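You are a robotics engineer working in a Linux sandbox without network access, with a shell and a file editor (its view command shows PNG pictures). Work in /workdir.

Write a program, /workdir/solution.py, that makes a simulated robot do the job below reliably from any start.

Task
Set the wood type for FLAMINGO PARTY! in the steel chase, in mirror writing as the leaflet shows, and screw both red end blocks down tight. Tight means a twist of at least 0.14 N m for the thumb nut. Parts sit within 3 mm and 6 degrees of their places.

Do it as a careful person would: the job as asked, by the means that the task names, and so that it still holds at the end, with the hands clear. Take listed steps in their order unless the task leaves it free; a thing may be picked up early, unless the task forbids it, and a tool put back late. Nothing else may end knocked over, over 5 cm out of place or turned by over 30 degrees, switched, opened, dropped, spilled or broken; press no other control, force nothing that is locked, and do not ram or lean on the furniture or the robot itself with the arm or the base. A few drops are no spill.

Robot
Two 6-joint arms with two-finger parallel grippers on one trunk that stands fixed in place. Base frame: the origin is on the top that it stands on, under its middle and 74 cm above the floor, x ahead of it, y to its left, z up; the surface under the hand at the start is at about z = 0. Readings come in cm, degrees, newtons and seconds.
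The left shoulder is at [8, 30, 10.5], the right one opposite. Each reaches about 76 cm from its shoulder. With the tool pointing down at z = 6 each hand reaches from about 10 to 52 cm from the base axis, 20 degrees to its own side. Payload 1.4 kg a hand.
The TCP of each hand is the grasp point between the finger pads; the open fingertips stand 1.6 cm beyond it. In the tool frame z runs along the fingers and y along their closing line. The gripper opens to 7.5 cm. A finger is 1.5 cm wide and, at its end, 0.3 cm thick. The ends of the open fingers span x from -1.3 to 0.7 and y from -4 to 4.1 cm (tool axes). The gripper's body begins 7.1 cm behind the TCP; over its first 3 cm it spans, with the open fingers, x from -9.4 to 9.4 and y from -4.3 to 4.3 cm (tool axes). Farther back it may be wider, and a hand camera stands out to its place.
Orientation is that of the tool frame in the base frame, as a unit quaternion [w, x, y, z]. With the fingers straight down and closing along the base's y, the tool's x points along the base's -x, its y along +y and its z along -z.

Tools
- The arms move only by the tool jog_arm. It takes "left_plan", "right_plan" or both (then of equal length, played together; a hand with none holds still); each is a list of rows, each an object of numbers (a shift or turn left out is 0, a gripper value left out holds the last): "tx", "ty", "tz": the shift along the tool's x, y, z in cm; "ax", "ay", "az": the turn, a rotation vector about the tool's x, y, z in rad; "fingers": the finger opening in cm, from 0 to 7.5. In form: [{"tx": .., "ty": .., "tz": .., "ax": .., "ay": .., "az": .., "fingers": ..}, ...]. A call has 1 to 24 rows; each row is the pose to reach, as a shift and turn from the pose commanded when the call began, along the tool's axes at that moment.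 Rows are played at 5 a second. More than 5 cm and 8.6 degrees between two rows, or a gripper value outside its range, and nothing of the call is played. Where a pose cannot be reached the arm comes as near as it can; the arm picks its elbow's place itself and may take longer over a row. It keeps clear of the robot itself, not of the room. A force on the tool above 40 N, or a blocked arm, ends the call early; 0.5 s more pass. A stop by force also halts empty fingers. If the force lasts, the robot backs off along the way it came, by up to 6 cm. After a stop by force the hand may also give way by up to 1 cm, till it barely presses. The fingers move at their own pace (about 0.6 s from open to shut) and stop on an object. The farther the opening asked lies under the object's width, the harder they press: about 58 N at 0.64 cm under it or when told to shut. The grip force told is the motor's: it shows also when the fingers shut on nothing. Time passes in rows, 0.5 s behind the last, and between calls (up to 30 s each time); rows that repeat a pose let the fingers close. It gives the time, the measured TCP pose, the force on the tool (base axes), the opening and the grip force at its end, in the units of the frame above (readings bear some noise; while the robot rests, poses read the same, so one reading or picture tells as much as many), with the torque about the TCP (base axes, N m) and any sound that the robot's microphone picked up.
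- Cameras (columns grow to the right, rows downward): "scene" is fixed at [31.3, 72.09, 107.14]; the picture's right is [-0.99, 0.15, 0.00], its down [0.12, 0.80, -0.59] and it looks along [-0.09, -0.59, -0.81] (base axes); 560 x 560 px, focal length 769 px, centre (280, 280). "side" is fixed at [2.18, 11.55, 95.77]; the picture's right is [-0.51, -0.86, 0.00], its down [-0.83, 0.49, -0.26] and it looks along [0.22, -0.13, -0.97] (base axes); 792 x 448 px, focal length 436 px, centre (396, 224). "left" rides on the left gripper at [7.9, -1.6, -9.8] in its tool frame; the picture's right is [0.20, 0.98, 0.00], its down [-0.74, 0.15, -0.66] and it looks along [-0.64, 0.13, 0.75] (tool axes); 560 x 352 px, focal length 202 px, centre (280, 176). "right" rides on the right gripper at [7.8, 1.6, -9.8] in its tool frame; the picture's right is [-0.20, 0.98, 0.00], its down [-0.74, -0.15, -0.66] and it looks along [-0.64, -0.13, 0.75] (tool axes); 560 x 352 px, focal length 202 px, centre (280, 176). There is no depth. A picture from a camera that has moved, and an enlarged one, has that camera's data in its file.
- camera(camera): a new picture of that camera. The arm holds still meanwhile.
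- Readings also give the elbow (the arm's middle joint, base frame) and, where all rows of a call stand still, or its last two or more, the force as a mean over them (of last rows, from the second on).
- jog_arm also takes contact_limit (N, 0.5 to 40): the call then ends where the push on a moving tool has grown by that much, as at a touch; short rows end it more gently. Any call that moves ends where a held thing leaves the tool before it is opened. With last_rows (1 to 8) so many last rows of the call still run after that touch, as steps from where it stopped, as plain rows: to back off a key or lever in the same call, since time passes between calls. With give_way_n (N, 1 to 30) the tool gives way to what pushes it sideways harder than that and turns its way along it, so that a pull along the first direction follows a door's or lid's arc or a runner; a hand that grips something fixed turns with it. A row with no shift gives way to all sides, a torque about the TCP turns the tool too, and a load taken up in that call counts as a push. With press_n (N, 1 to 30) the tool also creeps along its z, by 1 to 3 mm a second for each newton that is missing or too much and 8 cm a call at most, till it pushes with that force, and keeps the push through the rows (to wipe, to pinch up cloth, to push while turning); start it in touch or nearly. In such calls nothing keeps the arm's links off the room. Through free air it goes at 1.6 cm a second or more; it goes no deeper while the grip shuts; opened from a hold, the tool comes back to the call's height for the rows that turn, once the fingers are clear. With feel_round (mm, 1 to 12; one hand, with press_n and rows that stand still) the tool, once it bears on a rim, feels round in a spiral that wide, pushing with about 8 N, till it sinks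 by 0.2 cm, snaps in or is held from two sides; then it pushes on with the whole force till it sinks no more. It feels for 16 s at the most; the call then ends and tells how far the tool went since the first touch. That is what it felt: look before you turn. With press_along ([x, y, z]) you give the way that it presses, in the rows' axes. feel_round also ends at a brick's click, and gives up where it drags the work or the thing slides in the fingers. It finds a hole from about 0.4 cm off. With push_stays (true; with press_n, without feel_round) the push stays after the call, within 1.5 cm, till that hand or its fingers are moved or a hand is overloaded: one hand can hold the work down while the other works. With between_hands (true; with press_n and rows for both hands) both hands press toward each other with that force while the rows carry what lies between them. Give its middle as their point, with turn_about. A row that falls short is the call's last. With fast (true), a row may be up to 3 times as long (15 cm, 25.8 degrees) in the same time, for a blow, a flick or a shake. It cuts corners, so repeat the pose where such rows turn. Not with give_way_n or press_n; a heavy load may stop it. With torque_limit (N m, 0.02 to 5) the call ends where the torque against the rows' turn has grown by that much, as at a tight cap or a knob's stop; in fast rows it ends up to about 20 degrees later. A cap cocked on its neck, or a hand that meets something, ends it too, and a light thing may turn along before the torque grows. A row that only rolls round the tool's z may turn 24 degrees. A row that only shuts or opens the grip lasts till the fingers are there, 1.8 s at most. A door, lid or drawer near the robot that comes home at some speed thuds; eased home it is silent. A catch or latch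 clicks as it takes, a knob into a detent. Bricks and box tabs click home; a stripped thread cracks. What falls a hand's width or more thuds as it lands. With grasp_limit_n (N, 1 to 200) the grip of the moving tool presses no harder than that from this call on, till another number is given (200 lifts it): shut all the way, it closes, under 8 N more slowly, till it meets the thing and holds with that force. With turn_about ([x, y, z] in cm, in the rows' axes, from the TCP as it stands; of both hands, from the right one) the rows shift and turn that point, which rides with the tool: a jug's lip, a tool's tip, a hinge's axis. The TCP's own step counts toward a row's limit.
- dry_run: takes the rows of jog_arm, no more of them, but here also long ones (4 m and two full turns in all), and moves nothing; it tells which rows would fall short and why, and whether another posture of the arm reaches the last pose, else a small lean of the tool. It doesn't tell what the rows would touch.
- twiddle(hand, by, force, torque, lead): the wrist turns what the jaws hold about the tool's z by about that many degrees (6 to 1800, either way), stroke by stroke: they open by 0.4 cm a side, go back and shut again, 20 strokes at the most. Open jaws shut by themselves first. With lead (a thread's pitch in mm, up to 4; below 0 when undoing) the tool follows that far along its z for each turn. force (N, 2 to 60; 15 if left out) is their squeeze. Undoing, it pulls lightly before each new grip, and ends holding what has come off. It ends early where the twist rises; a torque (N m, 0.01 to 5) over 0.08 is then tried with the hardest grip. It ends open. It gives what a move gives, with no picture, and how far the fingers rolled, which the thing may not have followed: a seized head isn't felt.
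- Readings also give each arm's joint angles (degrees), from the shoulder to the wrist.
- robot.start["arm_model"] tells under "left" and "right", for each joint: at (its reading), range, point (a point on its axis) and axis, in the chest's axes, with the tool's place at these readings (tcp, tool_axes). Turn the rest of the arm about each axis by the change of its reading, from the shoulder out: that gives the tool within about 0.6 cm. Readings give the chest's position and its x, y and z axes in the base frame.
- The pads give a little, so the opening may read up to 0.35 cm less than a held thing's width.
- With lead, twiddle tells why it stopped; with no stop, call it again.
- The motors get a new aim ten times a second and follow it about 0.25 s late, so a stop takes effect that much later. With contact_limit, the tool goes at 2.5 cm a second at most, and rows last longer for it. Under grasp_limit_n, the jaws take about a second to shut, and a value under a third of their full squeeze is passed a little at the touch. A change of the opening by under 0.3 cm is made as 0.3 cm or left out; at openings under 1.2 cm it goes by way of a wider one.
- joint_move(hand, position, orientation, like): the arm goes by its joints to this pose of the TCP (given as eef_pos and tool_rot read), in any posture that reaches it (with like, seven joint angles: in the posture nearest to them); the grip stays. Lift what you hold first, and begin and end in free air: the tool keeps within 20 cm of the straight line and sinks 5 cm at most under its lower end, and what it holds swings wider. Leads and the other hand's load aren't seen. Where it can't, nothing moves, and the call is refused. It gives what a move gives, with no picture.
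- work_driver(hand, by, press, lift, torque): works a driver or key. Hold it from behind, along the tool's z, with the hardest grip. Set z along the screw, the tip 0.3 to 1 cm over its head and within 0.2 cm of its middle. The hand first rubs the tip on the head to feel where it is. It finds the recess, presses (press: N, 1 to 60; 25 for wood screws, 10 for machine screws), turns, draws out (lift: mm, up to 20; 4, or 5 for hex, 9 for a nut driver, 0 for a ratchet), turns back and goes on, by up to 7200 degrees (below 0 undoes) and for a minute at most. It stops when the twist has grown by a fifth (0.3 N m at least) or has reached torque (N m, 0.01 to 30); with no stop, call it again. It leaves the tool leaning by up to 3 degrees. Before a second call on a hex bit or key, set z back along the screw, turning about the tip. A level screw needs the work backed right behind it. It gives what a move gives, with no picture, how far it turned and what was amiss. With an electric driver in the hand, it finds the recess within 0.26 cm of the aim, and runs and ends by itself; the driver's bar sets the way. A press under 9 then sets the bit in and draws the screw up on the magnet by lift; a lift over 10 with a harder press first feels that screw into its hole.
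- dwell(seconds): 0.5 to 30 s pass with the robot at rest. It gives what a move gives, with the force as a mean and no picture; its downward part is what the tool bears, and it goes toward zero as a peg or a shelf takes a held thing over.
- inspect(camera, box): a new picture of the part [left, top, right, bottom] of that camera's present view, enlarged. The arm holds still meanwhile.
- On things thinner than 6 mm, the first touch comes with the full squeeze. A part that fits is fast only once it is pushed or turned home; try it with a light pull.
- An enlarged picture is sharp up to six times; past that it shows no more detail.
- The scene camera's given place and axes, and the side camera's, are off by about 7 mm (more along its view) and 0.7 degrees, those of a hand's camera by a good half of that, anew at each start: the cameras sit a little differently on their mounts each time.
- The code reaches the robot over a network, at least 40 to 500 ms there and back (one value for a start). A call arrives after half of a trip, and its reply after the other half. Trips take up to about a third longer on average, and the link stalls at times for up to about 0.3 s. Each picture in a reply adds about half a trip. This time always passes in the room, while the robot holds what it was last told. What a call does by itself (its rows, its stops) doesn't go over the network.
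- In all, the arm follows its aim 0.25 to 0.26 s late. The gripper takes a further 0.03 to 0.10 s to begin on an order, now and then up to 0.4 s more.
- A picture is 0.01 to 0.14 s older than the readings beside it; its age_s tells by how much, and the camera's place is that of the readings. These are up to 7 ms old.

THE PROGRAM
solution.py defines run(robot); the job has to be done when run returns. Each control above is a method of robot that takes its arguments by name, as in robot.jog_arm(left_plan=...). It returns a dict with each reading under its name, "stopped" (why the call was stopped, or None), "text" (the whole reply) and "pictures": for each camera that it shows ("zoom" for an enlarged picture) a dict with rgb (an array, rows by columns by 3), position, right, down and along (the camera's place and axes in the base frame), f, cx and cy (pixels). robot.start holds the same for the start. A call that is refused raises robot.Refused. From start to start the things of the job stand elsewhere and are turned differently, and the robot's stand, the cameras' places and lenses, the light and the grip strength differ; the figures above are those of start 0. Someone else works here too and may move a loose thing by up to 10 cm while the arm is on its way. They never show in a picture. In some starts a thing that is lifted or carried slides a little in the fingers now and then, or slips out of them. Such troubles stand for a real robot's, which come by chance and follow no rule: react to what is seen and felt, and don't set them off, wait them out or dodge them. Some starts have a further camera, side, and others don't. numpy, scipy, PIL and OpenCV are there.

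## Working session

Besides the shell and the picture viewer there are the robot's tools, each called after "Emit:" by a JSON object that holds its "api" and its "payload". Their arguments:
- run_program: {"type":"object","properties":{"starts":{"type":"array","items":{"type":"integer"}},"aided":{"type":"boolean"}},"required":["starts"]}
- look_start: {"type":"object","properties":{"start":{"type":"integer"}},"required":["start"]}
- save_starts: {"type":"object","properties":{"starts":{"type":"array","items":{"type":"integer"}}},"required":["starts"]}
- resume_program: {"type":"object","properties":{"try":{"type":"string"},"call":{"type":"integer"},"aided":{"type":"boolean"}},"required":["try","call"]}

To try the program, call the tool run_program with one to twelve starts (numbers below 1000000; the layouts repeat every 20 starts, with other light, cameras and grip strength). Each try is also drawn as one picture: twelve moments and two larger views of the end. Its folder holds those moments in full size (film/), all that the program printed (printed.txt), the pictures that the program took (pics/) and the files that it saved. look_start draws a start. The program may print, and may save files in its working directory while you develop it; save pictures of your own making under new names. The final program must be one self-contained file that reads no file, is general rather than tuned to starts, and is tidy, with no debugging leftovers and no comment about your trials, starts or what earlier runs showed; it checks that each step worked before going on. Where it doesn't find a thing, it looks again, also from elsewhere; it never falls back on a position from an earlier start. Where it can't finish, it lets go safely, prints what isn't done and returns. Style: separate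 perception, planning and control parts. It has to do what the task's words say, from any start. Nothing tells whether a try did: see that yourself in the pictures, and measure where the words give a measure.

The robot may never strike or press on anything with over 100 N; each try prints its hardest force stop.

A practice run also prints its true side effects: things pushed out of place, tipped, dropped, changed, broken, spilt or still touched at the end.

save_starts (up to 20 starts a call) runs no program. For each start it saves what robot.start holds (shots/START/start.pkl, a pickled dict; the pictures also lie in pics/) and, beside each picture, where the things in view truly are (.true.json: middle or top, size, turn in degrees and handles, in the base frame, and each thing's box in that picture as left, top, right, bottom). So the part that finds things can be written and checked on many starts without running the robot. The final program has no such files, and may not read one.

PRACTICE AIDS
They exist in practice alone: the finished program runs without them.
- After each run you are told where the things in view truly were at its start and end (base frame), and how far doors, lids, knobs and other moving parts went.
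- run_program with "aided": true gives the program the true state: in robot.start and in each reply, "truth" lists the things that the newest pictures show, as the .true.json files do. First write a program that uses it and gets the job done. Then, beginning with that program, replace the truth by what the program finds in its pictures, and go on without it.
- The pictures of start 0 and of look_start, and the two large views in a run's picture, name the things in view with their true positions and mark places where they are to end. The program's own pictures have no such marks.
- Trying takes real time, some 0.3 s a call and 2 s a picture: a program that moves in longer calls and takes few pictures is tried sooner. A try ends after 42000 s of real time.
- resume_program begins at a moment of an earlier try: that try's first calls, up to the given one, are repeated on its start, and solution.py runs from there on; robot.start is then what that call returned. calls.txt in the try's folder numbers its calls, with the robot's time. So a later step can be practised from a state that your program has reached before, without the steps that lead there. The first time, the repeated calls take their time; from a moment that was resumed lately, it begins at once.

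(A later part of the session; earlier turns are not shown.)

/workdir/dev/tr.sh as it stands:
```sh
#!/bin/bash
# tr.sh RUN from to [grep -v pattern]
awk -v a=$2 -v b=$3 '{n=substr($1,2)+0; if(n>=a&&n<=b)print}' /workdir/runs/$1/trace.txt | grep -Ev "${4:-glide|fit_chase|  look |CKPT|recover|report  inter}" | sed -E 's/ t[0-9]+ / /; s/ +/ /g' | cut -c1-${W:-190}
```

View /tmp/a.png

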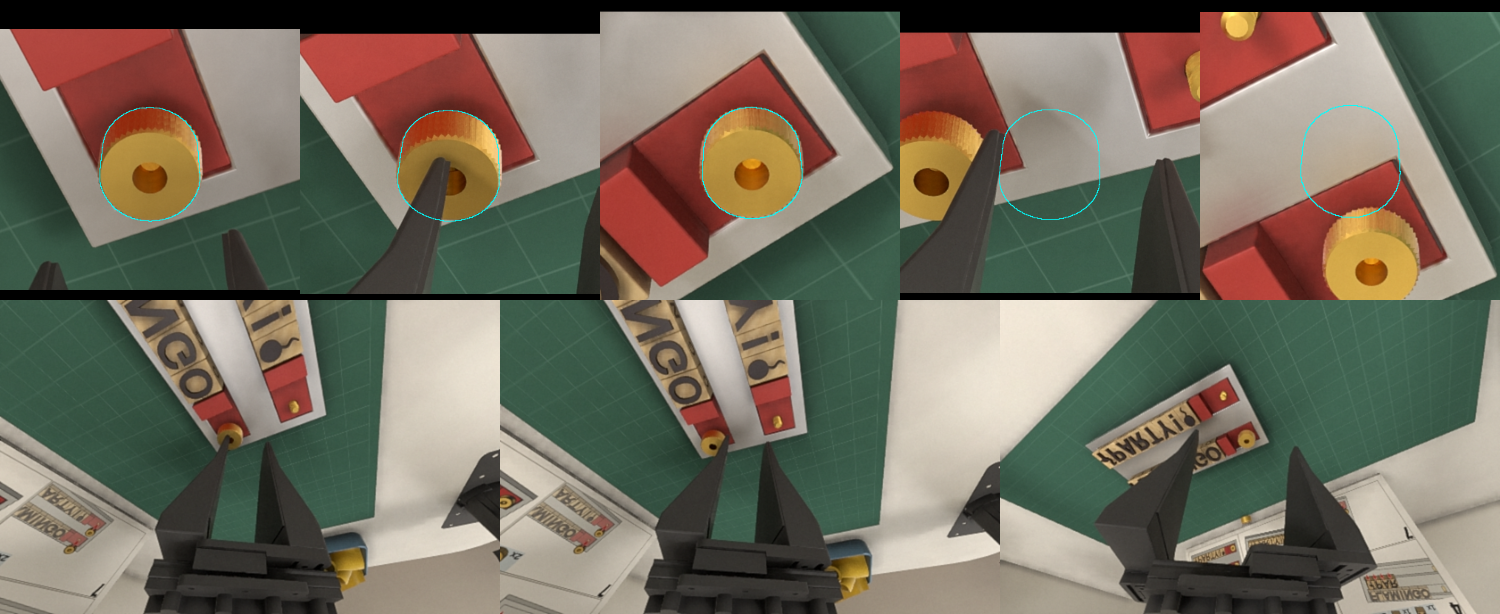

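```bash
cd /workdir/dev; W=150 ./tr.sh 019_start9 675 690 'CKPT|recover|find |fit_chase'; W=150 ./tr.sh 019_start8 606 640 'CKPT|recover|find |fit_chase|jog_arm';  W=170 ./tr.sh 019_start8 730 748 'CKPT|recover|find |fit_chase'
```

```text
#676 glide right [-10.44 -39.00 11.10 y-34.3 t0.0] err [0.03 0.04 0.06] [-0.6 -0.3 0.2] F [0.9 0.3 1.3] w 2.80
#677 glide left [-2.39 8.46 4.91 y56.4 t0.0] err [ 0.32 -0.2 0.21] [-0.8 -0.3 0.1] F [-0.3 0.1 0.6] w 2.80
#678 glide left [-2.39 8.46 3.71 y56.4 t0.0] err [ 0.42 -0.3 0.78] [-1.3 -1. 0.1] F [1. 1.2 5.9] w 2.80
#679 glide left [-2.39 8.46 3.71 y56.4 t0.0] err [ 0.38 -0.29 0.72] [-1. -1. 0.2] F [0.6 1.1 9.4] w 2.80
#680 glide left [-2.39 8.46 3.71 y56.4 t0.0] err [ 0.34 -0.28 0.69] [-1.2 -1.1 0.1] F [ 2.8 1.2 12.4] w 2.80
#681 glide left [-2.39 8.46 3.71 y56.4 t0.0] err [ 0.3 -0.26 0.67] [-1.1 -1. 0.1] F [ 0.8 1.6 12.8] w 2.80
#682 glide left [-2.39 8.46 3.71 y56.4 t0.0] err [ 0.29 -0.25 0.68] [-1.1 -1.2 0.1] F [ 2.2 1.9 14.9] w 2.80
#683 grip left 0 w 0.00 [-2.88 8.70 4.34 y56.1 t0.7]
#684 grip left 2.80 w 2.77 [-2.13 8.17 4.37 y56.2 t1.7]
#685 glide left [-2.13 8.17 4.87 y56.2 t1.7] err [ 0.04 0.03 -0.36] [-0. 0. 0.3] F [ 1.3 -0.4 3.8] w 2.80
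#686 glide left [-2.39 8.46 4.91 y56.4 t0.0] err [ 0.25 -0.25 -0.46] [-0.3 -0.9 0.1] F [ 0.5 -0.8 4.5] w 2.80
#687 glide left [-2.39 8.46 3.71 y56.4 t0.0] err [ 0.29 -0.3 0.65] [-1. -0.7 0.1] F [ 1.4 0.3 13.6] w 2.77
#688 glide left [-2.39 8.46 3.71 y56.4 t0.0] err [ 0.31 -0.34 0.65] [-1.2 -0.8 0.2] F [ 1.9 -0.1 14.1] w 2.80
#689 glide left [-2.39 8.46 3.71 y56.4 t0.0] err [ 0.25 -0.3 0.65] [-1. -1.1 0.1] F [ 2.6 1.3 14.6] w 2.77
#690 glide left [-2.39 8.46 3.71 y56.4 t0.0] err [ 0.25 -0.25 0.64] [-1. -1.1 0.1] F [ 1.2 0.5 14.2] w 2.77
#606 glide right [-2.42 8.50 6.15 y59.6 t0.4] err [0.05 0.08 0.2 ] [ 0. -0. 0.] F [-0.6 -1.6 -0.8] w 2.81
#606 bring_to_seat [2.70 8.31 1.32 y0.0 t0.0] -> None
#607 look right V1 [-2.35 8.55 6.38 y59.6 t0.4]
#608 fit_seated -> <thumb nut q0.80 [-2.35 8.45 1.92 y59.5 t2.4]>
#608 check_seat thumb nut 0.51 -> <thumb nut q0.80 [-2.35 8.45 1.92 y59.5 t2.4]>
#609 glide right [-9.32 -39.00 11.10 y-34.4 t0.0] err [ 0.25 -0.07 0.06] [-0.1 0.1 0.3] F [ 0.1 -0.1 0.2] w 2.81
#610 glide left [-2.36 8.45 4.97 y56.6 t0.0] err [ 0.05 -0.21 0.21] [-0.5 -0.2 -0. ] F [1. 0.2 0. ] w 2.81
#611 glide left [-2.36 8.45 3.77 y56.6 t0.0] err [ 0.19 -0. 0.15] [-0.1 -0.5 0.1] F [ 0.5 -0.5 -0.1] w 2.81
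#612 glide left [-2.36 8.45 3.77 y56.6 t0.0] err [-0.29 0.01 -0.21] [0.1 0.6 0.1] F [-0.3 0. 0.4] w 2.81
#613 glide left [-2.36 8.45 3.77 y56.6 t0.0] err [-0.14 0.13 -0.08] [ 0.3 0.3 -0.2] F [-0.5 -0.2 -0.2] w 2.81
#614 glide left [-2.36 8.45 3.77 y56.6 t0.0] err [ 0.17 -0.07 0.1 ] [-0.3 -0.3 0.2] F [ 0.6 0.4 -0.1] w 2.81
#615 glide left [-2.36 8.45 3.77 y56.6 t0.0] err [-0.24 -0.01 -0.12] [ 0.1 0.4 -0.4] F [-0.3 -0.1 0.4] w 2.81
#616 grip left 0 w 1.83 [-2.54 8.39 3.60 y56.5 t0.2]
#617 twist left 170.00 False 1.81 [-2.32 8.59 3.65 y-112.9 t1.1]
#618 grip left 2.80 w 2.82 [-2.33 8.60 3.64 y-113.1 t1.1]
#619 glide left [-2.33 8.60 5.14 y-113.1 t1.1] err [-0.04 -0.09 -0.2 ] [ 0.3 0. -0.2] F [ 0.5 -0.1 -1.3] w 2.82
#620 glide left [-2.36 8.45 4.97 y56.6 t0.0] err [-0.06 -0.1 -0.14] [ 0. -0.2 -0.4] F [ 0.4 -0.9 -0.5] w 2.82
#621 glide left [-2.36 8.45 3.77 y56.6 t0.0] err [-0. -0.08 -0.13] [-0.1 0. 0.3] F [0.3 0.1 0.3] w 2.82
#622 glide left [-2.36 8.45 3.77 y56.6 t0.0] err [0.02 0.01 0.04] [0.3 0.1 0.3] F [ 0.5 -0.3 -0.2] w 2.82
#623 grip left 0 w 1.86 [-2.37 8.48 3.82 y56.7 t0.3]
#624 twist left 170.00 False 1.86 [-2.28 8.69 3.86 y-112.9 t0.3]
#625 grip left 2.80 w 2.86 [-2.23 8.58 3.83 y-113.1 t0.4]
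#626 glide left [-2.23 8.58 4.83 y-113.1 t0.4] err [ 0.07 0.02 -0.25] [ 0.2 0.3 -0.2] F [ 0.2 -1. -1. ] w 2.86
#628 glide left [-2.36 8.45 4.97 y56.6 t0.0] err [ 0.09 -0.16 -0.19] [ 0. 0.1 -0. ] F [ 1.2 -1.1 0.3] w 2.86
#629 glide left [-2.36 8.45 3.77 y56.6 t0.0] err [ 0. -0.07 0.03] [-0.1 -0.1 -0. ] F [ 0.6 -0.5 0.3] w 2.86
#630 grip left 0 w 1.86 [-2.44 8.44 3.77 y56.5 t0.1]
#631 twist left 170.00 False 1.86 [-2.27 8.72 3.80 y-113.2 t0.5]
#632 grip left 2.80 w 2.86 [-2.38 8.40 3.69 y-113.6 t0.2]
#633 glide left [-2.38 8.40 5.19 y-113.6 t0.2] err [ 0.04 0.01 -0.25] [0.2 0.3 0. ] F [ 0.3 -0.2 -1.4] w 2.86
#635 glide left [-2.36 8.45 4.97 y56.6 t0.0] err [ 0.05 -0.05 -0.13] [-0.2 0.1 -0.2] F [ 0.2 -0.8 -0.8] w 2.86
#636 glide left [-2.36 8.45 3.77 y56.6 t0.0] err [-0.02 -0.17 0.03] [ 0.1 -0.3 -0.3] F [ 0.9 -0.4 0.3] w 2.86
#637 glide left [-2.36 8.45 3.77 y56.6 t0.0] err [-0.05 -0.03 -0.07] [-0.1 0. 0.4] F [ 0.7 -1. -0.5] w 2.86
#638 grip left 0 w 1.81 [-2.41 8.43 3.70 y56.9 t0.2]
#639 twist left 170.00 False 1.81 [-2.27 8.70 3.74 y-112.7 t0.9]
#640 grip left 2.80 w 2.81 [-2.28 8.65 3.74 y-113.1 t0.8]
#730 look left V1 [-2.45 8.42 3.89 y53.1 t0.7]
#731 fit_seated -> <thumb nut q0.86 [-2.27 8.44 1.27 y59.3 t2.5]>
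#731 check_seat thumb nut -0.07 -> <thumb nut q0.86 [-2.27 8.44 1.27 y59.3 t2.5]>
#732 look left V1 [-2.45 8.42 3.89 y53.1 t0.7]
#733 fit_seated -> <thumb nut q0.86 [-2.27 8.43 1.29 y59.5 t2.1]>
#733 check_seat thumb nut -> <thumb nut q0.86 [-2.27 8.43 1.29 y59.5 t2.1]>
#733 install thumb nut [2.70 8.31 1.32 y0.0 t0.0] -> None
#734 choose_grasp thumb nut [-2.70 8.31 1.32 y0.0 t0.0] -> (G(left c6.1 d1 o3.3 [13.36 8.85 2.03 y-37.1 t15.0]) <thumb nut q0.85 [13.69 8.60 -0.00 y2.9 t0.1]>)
#735 glide left [-2.45 8.42 6.39 y53.1 t0.7] err [-0.26 0.09 -0.5 ] [0.2 0.2 0.2] F [-1.2 1.3 -0.9] w 2.81
#736 glide left [13.36 8.85 5.53 y-37.1 t15.0] err [ 0.02 0.6 -0.09] [ 0.3 -0.2 0.6] F [-0.5 1. -0.2] w 4.50
#737 look left V1 [13.22 9.38 5.53 y-36.7 t14.9]
#738 identify -> <thumb nut q0.93 [13.71 8.57 -0.00 y2.5 t0.1]>
#739 glide left [13.39 8.82 3.14 y-37.4 t14.9] err [-0.03 0.42 -0.51] [0.6 0.1 0.5] F [0. 0.7 0.7] w 3.30
#740 glide left [13.39 8.82 3.14 y-37.4 t14.9] err [-0.09 0.18 -0.35] [0.2 0.2 0.1] F [ 0.6 0.2 -0.6] w 3.30
#741 glide left [13.39 8.82 3.14 y-37.4 t14.9] err [-0.06 0.08 0.04] [-0.2 0.1 0. ] F [-1.1 0.2 0.3] w 3.30
#742 glide left [13.39 8.82 2.03 y-37.4 t14.9] err [-0.08 0.09 -0.06] [ 0.1 0.2 -0. ] F [ 0.8 -0.1 0.9] w 3.30
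#743 glide left [13.39 8.82 2.03 y-37.4 t14.9] err [ 0.25 -0.02 -0.19] [-0. -0.4 0.1] F [ 1.8 -1.2 3.3] w 3.30
#744 glide left [13.39 8.82 2.03 y-37.4 t14.9] err [ 0.07 -0.08 -0.13] [-0.2 0.1 0. ] F [ 1.3 -1.4 1. ] w 3.30
#745 glide left [13.39 8.82 2.03 y-37.4 t14.9] err [-0.2 0.13 -0.12] [ 0.5 0.4 -0. ] F [ 2.8 -2. 0.2] w 3.30
#746 glide left [13.39 8.82 2.03 y-37.4 t14.9] err [ 0.21 -0.04 0.29] [-0.4 -0.3 0.2] F [-0.6 0.4 0.3] w 3.30
#746 fetch RAISED Interrupted("the fingers didn't get round the thumb nut")
#747 glide left [13.60 8.78 6.31 y-37.3 t15.4] err [-0.22 0.08 0.33] [-0.3 -0.6 -0. ] F [-0.6 0.5 0.8] w 3.30
#748 choose_grasp thumb nut [-2.70 8.31 1.32 y0.0 t0.0] -> (G(left c6.1 d1 o3.3 [13.32 8.69 2.03 y-17.4 t14.9]) <thumb nut q0.93 [13.71 8.57 -0.00 y2.5 t0.1]>)
```

```bash
cd /workdir/dev; ls; wc -l src/*.py; cat build.sh; cat src/p0.py
```

```text
base0.py
blocks.pkl
build.sh
cal.pkl
e0.py
e1.py
e2.py
e3.py
e4.py
e5.py
ed.py
fake.py
glyphs.pkl
harness.py
lib.py
mont.py
replay.py
slides.py
src
src_bak1
src_bak2
src_bak3
summ.py
t1.py
t10.py
t11.py
t12.py
t13.py
t14.py
t15.py
t16.py
t17.py
t18.py
t19.py
t2.py
t20.py
t21.py
t22.py
t23.py
t24.py
t25.py
t26.py
t27.py
t28.py
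t29.py
t3.py
t30.py
t31.py
t32.py
t33.py
t34.py
t35.py
t36.py
t37.py
t38.py
t39.py
t4.py
t40.py
t5.py
t6.py
t7.py
t8.py
t9.py
tr.sh
txt.py
views.pkl
vis0.py
   397 src/p0.py
   620 src/p1.py
   162 src/p2.py
   302 src/p3.py
   282 src/p4.py
   111 src/p5.py
   342 src/p6.py
  2216 total
#!/bin/bash
# build.sh [experiment.py] | build.sh final
cd /workdir/dev
if [ "$1" = final ]; then cat src/p*.py > ../solution.py; else cat src/p*.py harness.py $1 > ../solution.py; fi
python -m py_compile ../solution.py && wc -l ../solution.py
"""Sets FLAMINGO PARTY! in mirror writing in the steel chase and locks both rows up.

Lengths are in cm, angles in degrees unless a name says otherwise, and a pose is a 4x4 matrix.
The world frame is that of the cutting mat (origin in the middle of its top, axes as the robot's),
because the mat's grid tells each camera exactly where it is.

Parts of this file: geometry, the things of the job, perception, arm models, planning, control
and the job itself.
"""
import re
from contextlib import suppress
from dataclasses import dataclass, field, replace
from functools import cached_property
from itertools import islice, product

import cv2
import numpy as np
from scipy.spatial.transform import Rotation

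# ======================================================================================
# Geometry
# ======================================================================================

X, Y, Z = np.eye(3)


def frame(rotation=None, position=(0, 0, 0)):
    pose = np.eye(4)
    if rotation is not None:
        pose[:3, :3] = rotation
    pose[:3, 3] = position
    return pose


def shift(x=0.0, y=0.0, z=0.0):
    return frame(position=(x, y, z))


def exp6(step):
    """The pose for a shift (cm) followed in the list by a rotation vector (rad)."""
    return frame(Rotation.from_rotvec(step[3:]).as_matrix(), step[:3])


def log6(pose):
    return np.r_[pose[:3, 3], Rotation.from_matrix(pose[:3, :3]).as_rotvec()]


def turn(axis, degrees, about=(0, 0, 0)):
    rotation = Rotation.from_rotvec(np.radians(degrees) * np.asarray(axis, float)).as_matrix()
    return frame(rotation, about - rotation @ about)


def flat(x, y, z=0.0, yaw=0.0):
    return shift(x, y, z) @ turn(Z, yaw)


def inv(pose):
    return frame(pose[:3, :3].T, -pose[:3, :3].T @ pose[:3, 3])


def apply(pose, points):
    return np.asarray(points, float) @ pose[:3, :3].T + pose[:3, 3]


def skew(v):
    return np.array([[0, -v[2], v[1]], [v[2], 0, -v[0]], [-v[1], v[0], 0]])


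def adjoint(pose):
    rotation = pose[:3, :3]
    return np.block([[rotation, skew(pose[:3, 3]) @ rotation], [np.zeros((3, 3)), rotation]])


def yaw_of(pose):
    return np.degrees(np.arctan2(pose[1, 0] - pose[0, 1], pose[0, 0] + pose[1, 1]))


def tilt_of(pose):
    return np.degrees(np.arccos(np.clip(pose[2, 2], -1, 1)))


def angle_between(a, b):
    return np.degrees(np.linalg.norm(log6(inv(a) @ b)[3:]))


def distance(a, b):
    return np.linalg.norm(a[:3, 3] - b[:3, 3])


def is_near(a, b, cm, degrees):
    return distance(a, b) < cm and angle_between(a, b) < degrees


def wrap(degrees):
    return (degrees + 180) % 360 - 180


def unit(v):
    return v / np.maximum(np.linalg.norm(v, axis=-1, keepdims=True), 1e-9)


def ramp(value, zero, one):
    return np.clip((value - zero) / (one - zero), 0, 1)


def nearest_face(pose):
    """The quarter turn that lays a box on the face that is lowest in this pose."""
    quarters = [turn(X, 90 * k) for k in range(4)] + [turn(Y, 90), turn(Y, -90)]
    return max(quarters, key=lambda quarter: pose[2, :3] @ quarter[2, :3])


def spread(cm, degrees):
    """Six standard deviations of a pose; each argument is one number or three."""
    return np.r_[np.broadcast_to(cm, 3), np.radians(np.broadcast_to(degrees, 3))]


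# ======================================================================================
# The things of the job
# ======================================================================================

MAT_HALF = np.array([15.0, 33.0])
MAT_THICKNESS = 0.6
GRID_PITCH = 2
WORK_AREA = np.array([[-27.0, -52.0], [16.8, 37.0]])   # mat and table, short of leaflet and tray

CHASE_HALF = np.array([5.0, 10.37])
CHASE_TOP = 1.27
CHASE_FLOOR = 0.42
ROW_X = (2.7, -2.7)
ROW_START = -9.41
STUD_Y, STUD_TOP = 8.31, 2.28

TYPE_LENGTH, TYPE_BODY, TYPE_HEIGHT = 2.6, 2.0, 2.29
END_PLATE, END_HEIGHT, END_FRONT, END_STEP, END_BACK = 0.9, 1.9, -3.4, -2.1, 1.1
NUT_RADIUS, NUT_HEIGHT = 0.95, 1.0
NUT_START = 1.83        # how low a nut sinks on its stud before the thread takes it

# The rows as the leaflet shows them from above, the far one first, each from its closed end on.
ROWS = (('F', 'L', 'A', 'M', 'I', 'N', 'G', 'O'),
        ('flamingo', 'P', 'A', 'R', 'T', 'Y', '!', 'balloon'))

# Width of each block, and the outlines of its raised face in 0.1 mm (x: up the letter, y: left).
TYPE_FACES = {
    'F': (1.58, '104,-62 104,62 72,62 72,-30 5,-30 5,59 -27,59 -27,-30 -104,-30 -104,-62'),
    'L': (1.60, '104,-63 104,-30 -71,-30 -71,62 -104,62 -104,-63'),
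    'A': (2.00, '104,20 -104,81 -104,50 -51,34 -51,-34 -104,-50 -104,-81 104,-20'
                ' | 68,0 -18,-24 -18,24'),
    'M': (2.07, '104,86 -104,86 -104,56 60,56 -104,12 -104,-12 60,-56 -104,-56 -104,-86 104,-86'
                ' 104,-41 -50,0 104,41'),
    'I': (1.21, '104,17 -104,17 -104,-17 104,-17'),
    'N': (1.81, '104,74 -104,74 -104,33 55,-42 -104,-42 -104,-74 104,-74 104,-32 -55,43 104,43'),
    'G': (1.99, '104,25 92,54 70,72 56,76 45,46 62,34 73,14 70,-20 51,-40 32,-46 -21,-47 -51,-36'
                ' -67,-19 -72,-4 -71,25 -56,51 -25,51 -25,11 6,11 6,82 -64,83 -88,58 -97,38'
                ' -102,9 -101,-16 -91,-41 -68,-64 -44,-74 -10,-80 20,-80 53,-74 77,-60 99,-30'
                ' 104,-10'),
    'O': (2.02, '104,12 94,43 74,65 40,79 0,84 -40,79 -74,65 -94,43 -104,12 -104,-12 -94,-43'
                ' -74,-65 -40,-79 0,-84 40,-79 74,-65 94,-43 104,-12'
                ' | 73,10 63,30 44,44 16,51 -16,51 -44,44 -63,30 -73,10 -73,-10 -63,-30 -44,-44'
                ' -16,-51 16,-51 44,-44 63,-30 73,-10'),
    'P': (1.73, '96,43 79,61 55,70 26,71 -3,63 -16,52 -29,29 -30,-36 -104,-36 -104,-69 104,-69'
                ' 104,16 | 66,26 71,12 71,-36 4,-36 3,11 11,26 25,35 53,34'),
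    'R': (1.90, '92,50 79,62 63,69 26,69 0,58 -11,46 -17,33 -104,76 -104,40 -25,-1 -25,-45'
                ' -104,-45 -104,-78 104,-78 104,13 101,33'
                ' | 64,29 72,11 71,-45 9,-45 9,11 14,24 23,31 45,36'),
    'T': (1.79, '104,72 71,72 71,17 -104,17 -104,-17 71,-17 71,-72 104,-72'),
    'Y': (1.89, '104,77 -16,17 -104,17 -104,-17 -16,-17 104,-77 104,-42 20,0 104,42'),
    '!': (1.21, '-66,15 -104,15 -104,-15 -66,-15 | 104,15 -40,12 -40,-12 104,-15'),
    'flamingo': (2.05, '109,41 101,60 90,67 77,65 86,54 81,35 66,35 44,50 23,52 8,42 -9,35 -28,12'
                       ' -109,12 -109,1 -31,1 -31,-7 -109,-9 -109,-22 -31,-22 -18,-46 -19,-67'
                       ' 4,-53 16,-42 30,-11 32,8 28,32 40,31 52,22 67,16 101,17 109,26'),
    'balloon': (1.66, '114,-9 113,11 102,32 81,47 58,53 30,50 15,44 -1,31 -13,9 -35,16 -55,13'
                      ' -77,-5 -94,-3 -106,7 -112,6 -106,-3 -86,-14 -73,-11 -47,9 -36,9 -14,-1'
                      ' -6,-24 6,-38 16,-45 40,-53 65,-52 86,-44 104,-29'),
}
SAME_UPSIDE_DOWN = ('I', 'N', 'O')


@dataclass(eq=False)
class Prism:
    outlines: list
    bottom: float
    top: float
    is_mark: bool = False   # a raised face or a hole, as against the body

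    @cached_property
    def corners(self):
        """All corners of the bottom, and those of the top."""
        plan = np.vstack(self.outlines)
        return np.array([np.c_[plan, np.full(len(plan), z)] for z in (self.bottom, self.top)])

    @cached_property
    def spans(self):
        """Which of the corners belong to each outline."""
        ends = np.cumsum([len(outline) for outline in self.outlines])
        return [slice(end - len(outline), end) for end, outline in zip(ends, self.outlines)]


@dataclass(eq=False)
class Shape:
    """A kind of part. Its frame lies in its underside, with x across the row."""
    name: str
    body: str               # colour classes
    mark: str
    prisms: list

    @cached_property
    def corners(self):
        return np.vstack([corners for prism in self.prisms for corners in prism.corners])

    @cached_property
    def low(self):
        return self.corners.min(0)

    @cached_property
    def high(self):
        return self.corners.max(0)

    @cached_property
    def middle(self):
        return (self.low + self.high) / 2

    @cached_property
    def radius(self):
        return np.linalg.norm(self.high - self.low) / 2

    @property
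    def width(self):
        return self.high[1] - self.low[1]

    @cached_property
    def when_seated(self):
        """What shows of it in a row: the walls hide its foot, and a stud fills its hole."""
        sunk = 0 if self is NUT else CHASE_TOP - CHASE_FLOOR
        return replace(self, prisms=[replace(prism, bottom=max(prism.bottom, sunk))
                                     for prism in self.prisms if prism.top > prism.bottom])

    @cached_property
    def edges(self):
        """Points along all edges, and the edges' directions there."""
        lines = []
        for prism in self.prisms:
            for corners in prism.corners[:1 + (prism.top > prism.bottom)]:
                for span in prism.spans:
                    lines += zip(corners[span], np.roll(corners[span], 1, 0))
            if prism.corners.shape[1] == 4 and not prism.is_mark:
                lines += zip(*prism.corners)
        return along_lines(lines, 0.12)


def along_lines(lines, step):
    points, directions = [], []
    for a, b in lines:
        count = max(1, round(np.linalg.norm(b - a) / step))
        points.append(a + np.outer((np.arange(count) + 0.5) / count, b - a))
        directions.append(np.tile(unit(b - a), (count, 1)))
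    return np.vstack(points), np.vstack(directions)


def rectangle(half_x, y0, y1):
    return np.array([[-half_x, y0], [half_x, y0], [half_x, y1], [-half_x, y1]])


def circle(radius, corners=32):
    angles = np.arange(corners) * 2 * np.pi / corners
    return radius * np.c_[np.cos(angles), np.sin(angles)]


def type_block(name, width, face):
    outlines = [np.array([pair.split(',') for pair in text.split()], float) / 100
                for text in face.split('|')]
    return Shape(name, 'wood', 'ink', [
        Prism([rectangle(TYPE_LENGTH / 2, -width / 2, width / 2)], 0, TYPE_BODY),
        Prism(outlines, TYPE_BODY, TYPE_HEIGHT, is_mark=True)])


TYPE = {name: type_block(name, *face) for name, face in TYPE_FACES.items()}
END_BLOCK = Shape('end block', 'red', 'hole', [
    Prism([rectangle(TYPE_LENGTH / 2, END_STEP, END_BACK)], 0, END_PLATE),
    Prism([circle(0.35, 20)], END_PLATE, END_PLATE, is_mark=True),
    Prism([rectangle(TYPE_LENGTH / 2, END_FRONT, END_STEP)], 0, END_HEIGHT)])
NUT = Shape('thumb nut', 'brass', 'hole', [Prism([circle(NUT_RADIUS)], 0, NUT_HEIGHT)])
STUD = Shape('stud', 'brass', 'brass', [Prism([circle(0.33, 8)], 0, STUD_TOP - CHASE_FLOOR)])
SHAPES_BY_COLOUR = {'wood': list(TYPE.values()), 'red': [END_BLOCK], 'brass': [NUT]}
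LOOKALIKES = (TYPE['I'], TYPE['!'])
GOOD_FIT = 0.72
SEATED_FIT = {'wood': 0.55, 'red': 0.3, 'brass': 0.5}   # lower, as a seated part is partly hidden


@dataclass(eq=False)
class Part:
    shape: Shape
    pose: np.ndarray
    quality: float = 1.0    # how well the picture bore it out, up to 1
    evidence: float = 0.0   # area of the picture that it explains (cm2)
    certain: bool = True    # whether it was seen well enough to rule other kinds out

    @property
    def centre(self):
        return apply(self.pose, self.shape.middle)

    @property
    def is_upright(self):
        return tilt_of(self.pose) < 45

    def may_be(self, shape):
        alike = shape in LOOKALIKES and self.shape in LOOKALIKES if self.is_upright else shape.body == self.shape.body
        return self.quality > GOOD_FIT and (self.shape is shape or alike and not self.certain)


@dataclass
class Bench:
    """What is known to lie where."""
    chase: np.ndarray = None
    loose: list = field(default_factory=list)
    seated: list = field(default_factory=list)    # (shape, pose in the chase's frame)

    def fixed(self):
        """The studs and the seated parts."""
        studs = [(STUD, shift(x, STUD_Y, CHASE_FLOOR)) for x in ROW_X if self.chase is not None]
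        return [Part(shape, self.chase @ pose) for shape, pose in studs + self.seated]

    def parts(self):
        return self.loose + self.fixed()

    def wanted(self, shape):
        """How many parts of this kind are still outside the chase."""
        stock = 2 if shape in (END_BLOCK, NUT) else sum(row.count(shape.name) for row in ROWS)
        return stock - sum(kind is shape for kind, _ in self.seated)

    def of_kind(self, shape):
        return [part for part in self.loose if part.may_be(shape)]

    def missing(self, colour, point):
        """The kinds of that colour that aren't all accounted for, leaving what is at a point aside."""
        known = [part.shape for part in self.loose
                 if part.quality > GOOD_FIT and np.linalg.norm(part.centre[:2] - point[:2]) > 1.5]
        return [shape for shape in SHAPES_BY_COLOUR[colour] if known.count(shape) < self.wanted(shape)]

    def is_doubtful(self, part):
        twins = sum(other.shape is part.shape for other in self.loose)
        return not part.certain or twins > self.wanted(part.shape)

    def note(self, part):
        """Takes in a part that was seen, in place of what was thought to be there."""
        self.loose = [old for old in self.loose if np.linalg.norm(old.centre - part.centre) > 1.1]
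        self.loose.append(part)

    def forget(self, part):
        self.loose = [other for other in self.loose if other is not part]

    def book(self, shape, place):
        """Counts a part as seated at that place in the chase."""
        centre = apply(self.chase @ place, shape.middle)
        self.loose = [part for part in self.loose if np.linalg.norm(part.centre - centre) > 2]
        self.seated.append((shape, place))

    def row_end(self, x):
        """Where the type of the row at that x ends, in the chase's frame."""
        ends = [pose[1, 3] + shape.width / 2 for shape, pose in self.seated
                if abs(pose[0, 3] - x) < 1 and shape.body == 'wood']
        return ends[-1] if ends else ROW_START

    def beside_chase(self, point):
        """How far a point lies outside the chase's outline."""
        if self.chase is None:
            return np.inf
        return (np.abs(apply(inv(self.chase), point)[:2]) - CHASE_HALF).max()

    def floor(self, points):
        """The height of table, mat or chase under each point."""
        heights = np.where((np.abs(points[..., :2]) > MAT_HALF).any(-1), -MAT_THICKNESS, 0.0)
        if self.chase is None:
            return heights
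        local = np.abs(apply(inv(self.chase), points))
        in_row = (np.abs(local[..., 0] - ROW_X[0]) < 1.45) & (local[..., 1] < -ROW_START + 0.1)
        on_chase = (local[..., :2] < CHASE_HALF).all(-1)
        return np.where(on_chase, np.where(in_row, CHASE_FLOOR, CHASE_TOP), heights)

    def rest(self, shape, point, attitude):
        """The pose of a part that rests at a point, and how far the truth may differ from it."""
        centred = shift(point[0], point[1]) @ attitude @ shift(*-shape.middle)
        corners = apply(centred, shape.corners)
        floors = self.floor(corners)
        lifts = floors - corners[:, 2]
        upward = np.abs(attitude[2, :3]) > 0.7
        level = np.abs(attitude[2, :3]).max() > 0.9999
        firm = level and (np.ptp(floors) == 0 or np.median(floors) == floors.max() == 0)
        sink, tilt = (0.02, 0.3) if firm else (0.25, 10)
        return shift(z=lifts.max()) @ centred, spread(np.where(upward, sink, 1), np.where(upward, 20, tilt))

    def fallen(self, shape, pose):
        """The part as it will lie after it was let go at that pose."""
        face = nearest_face(pose)
        attitude = turn(Z, yaw_of(pose @ inv(face))) @ face
        return Part(shape, self.rest(shape, apply(pose, shape.middle), attitude)[0], certain=tilt_of(pose) < 10)
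```

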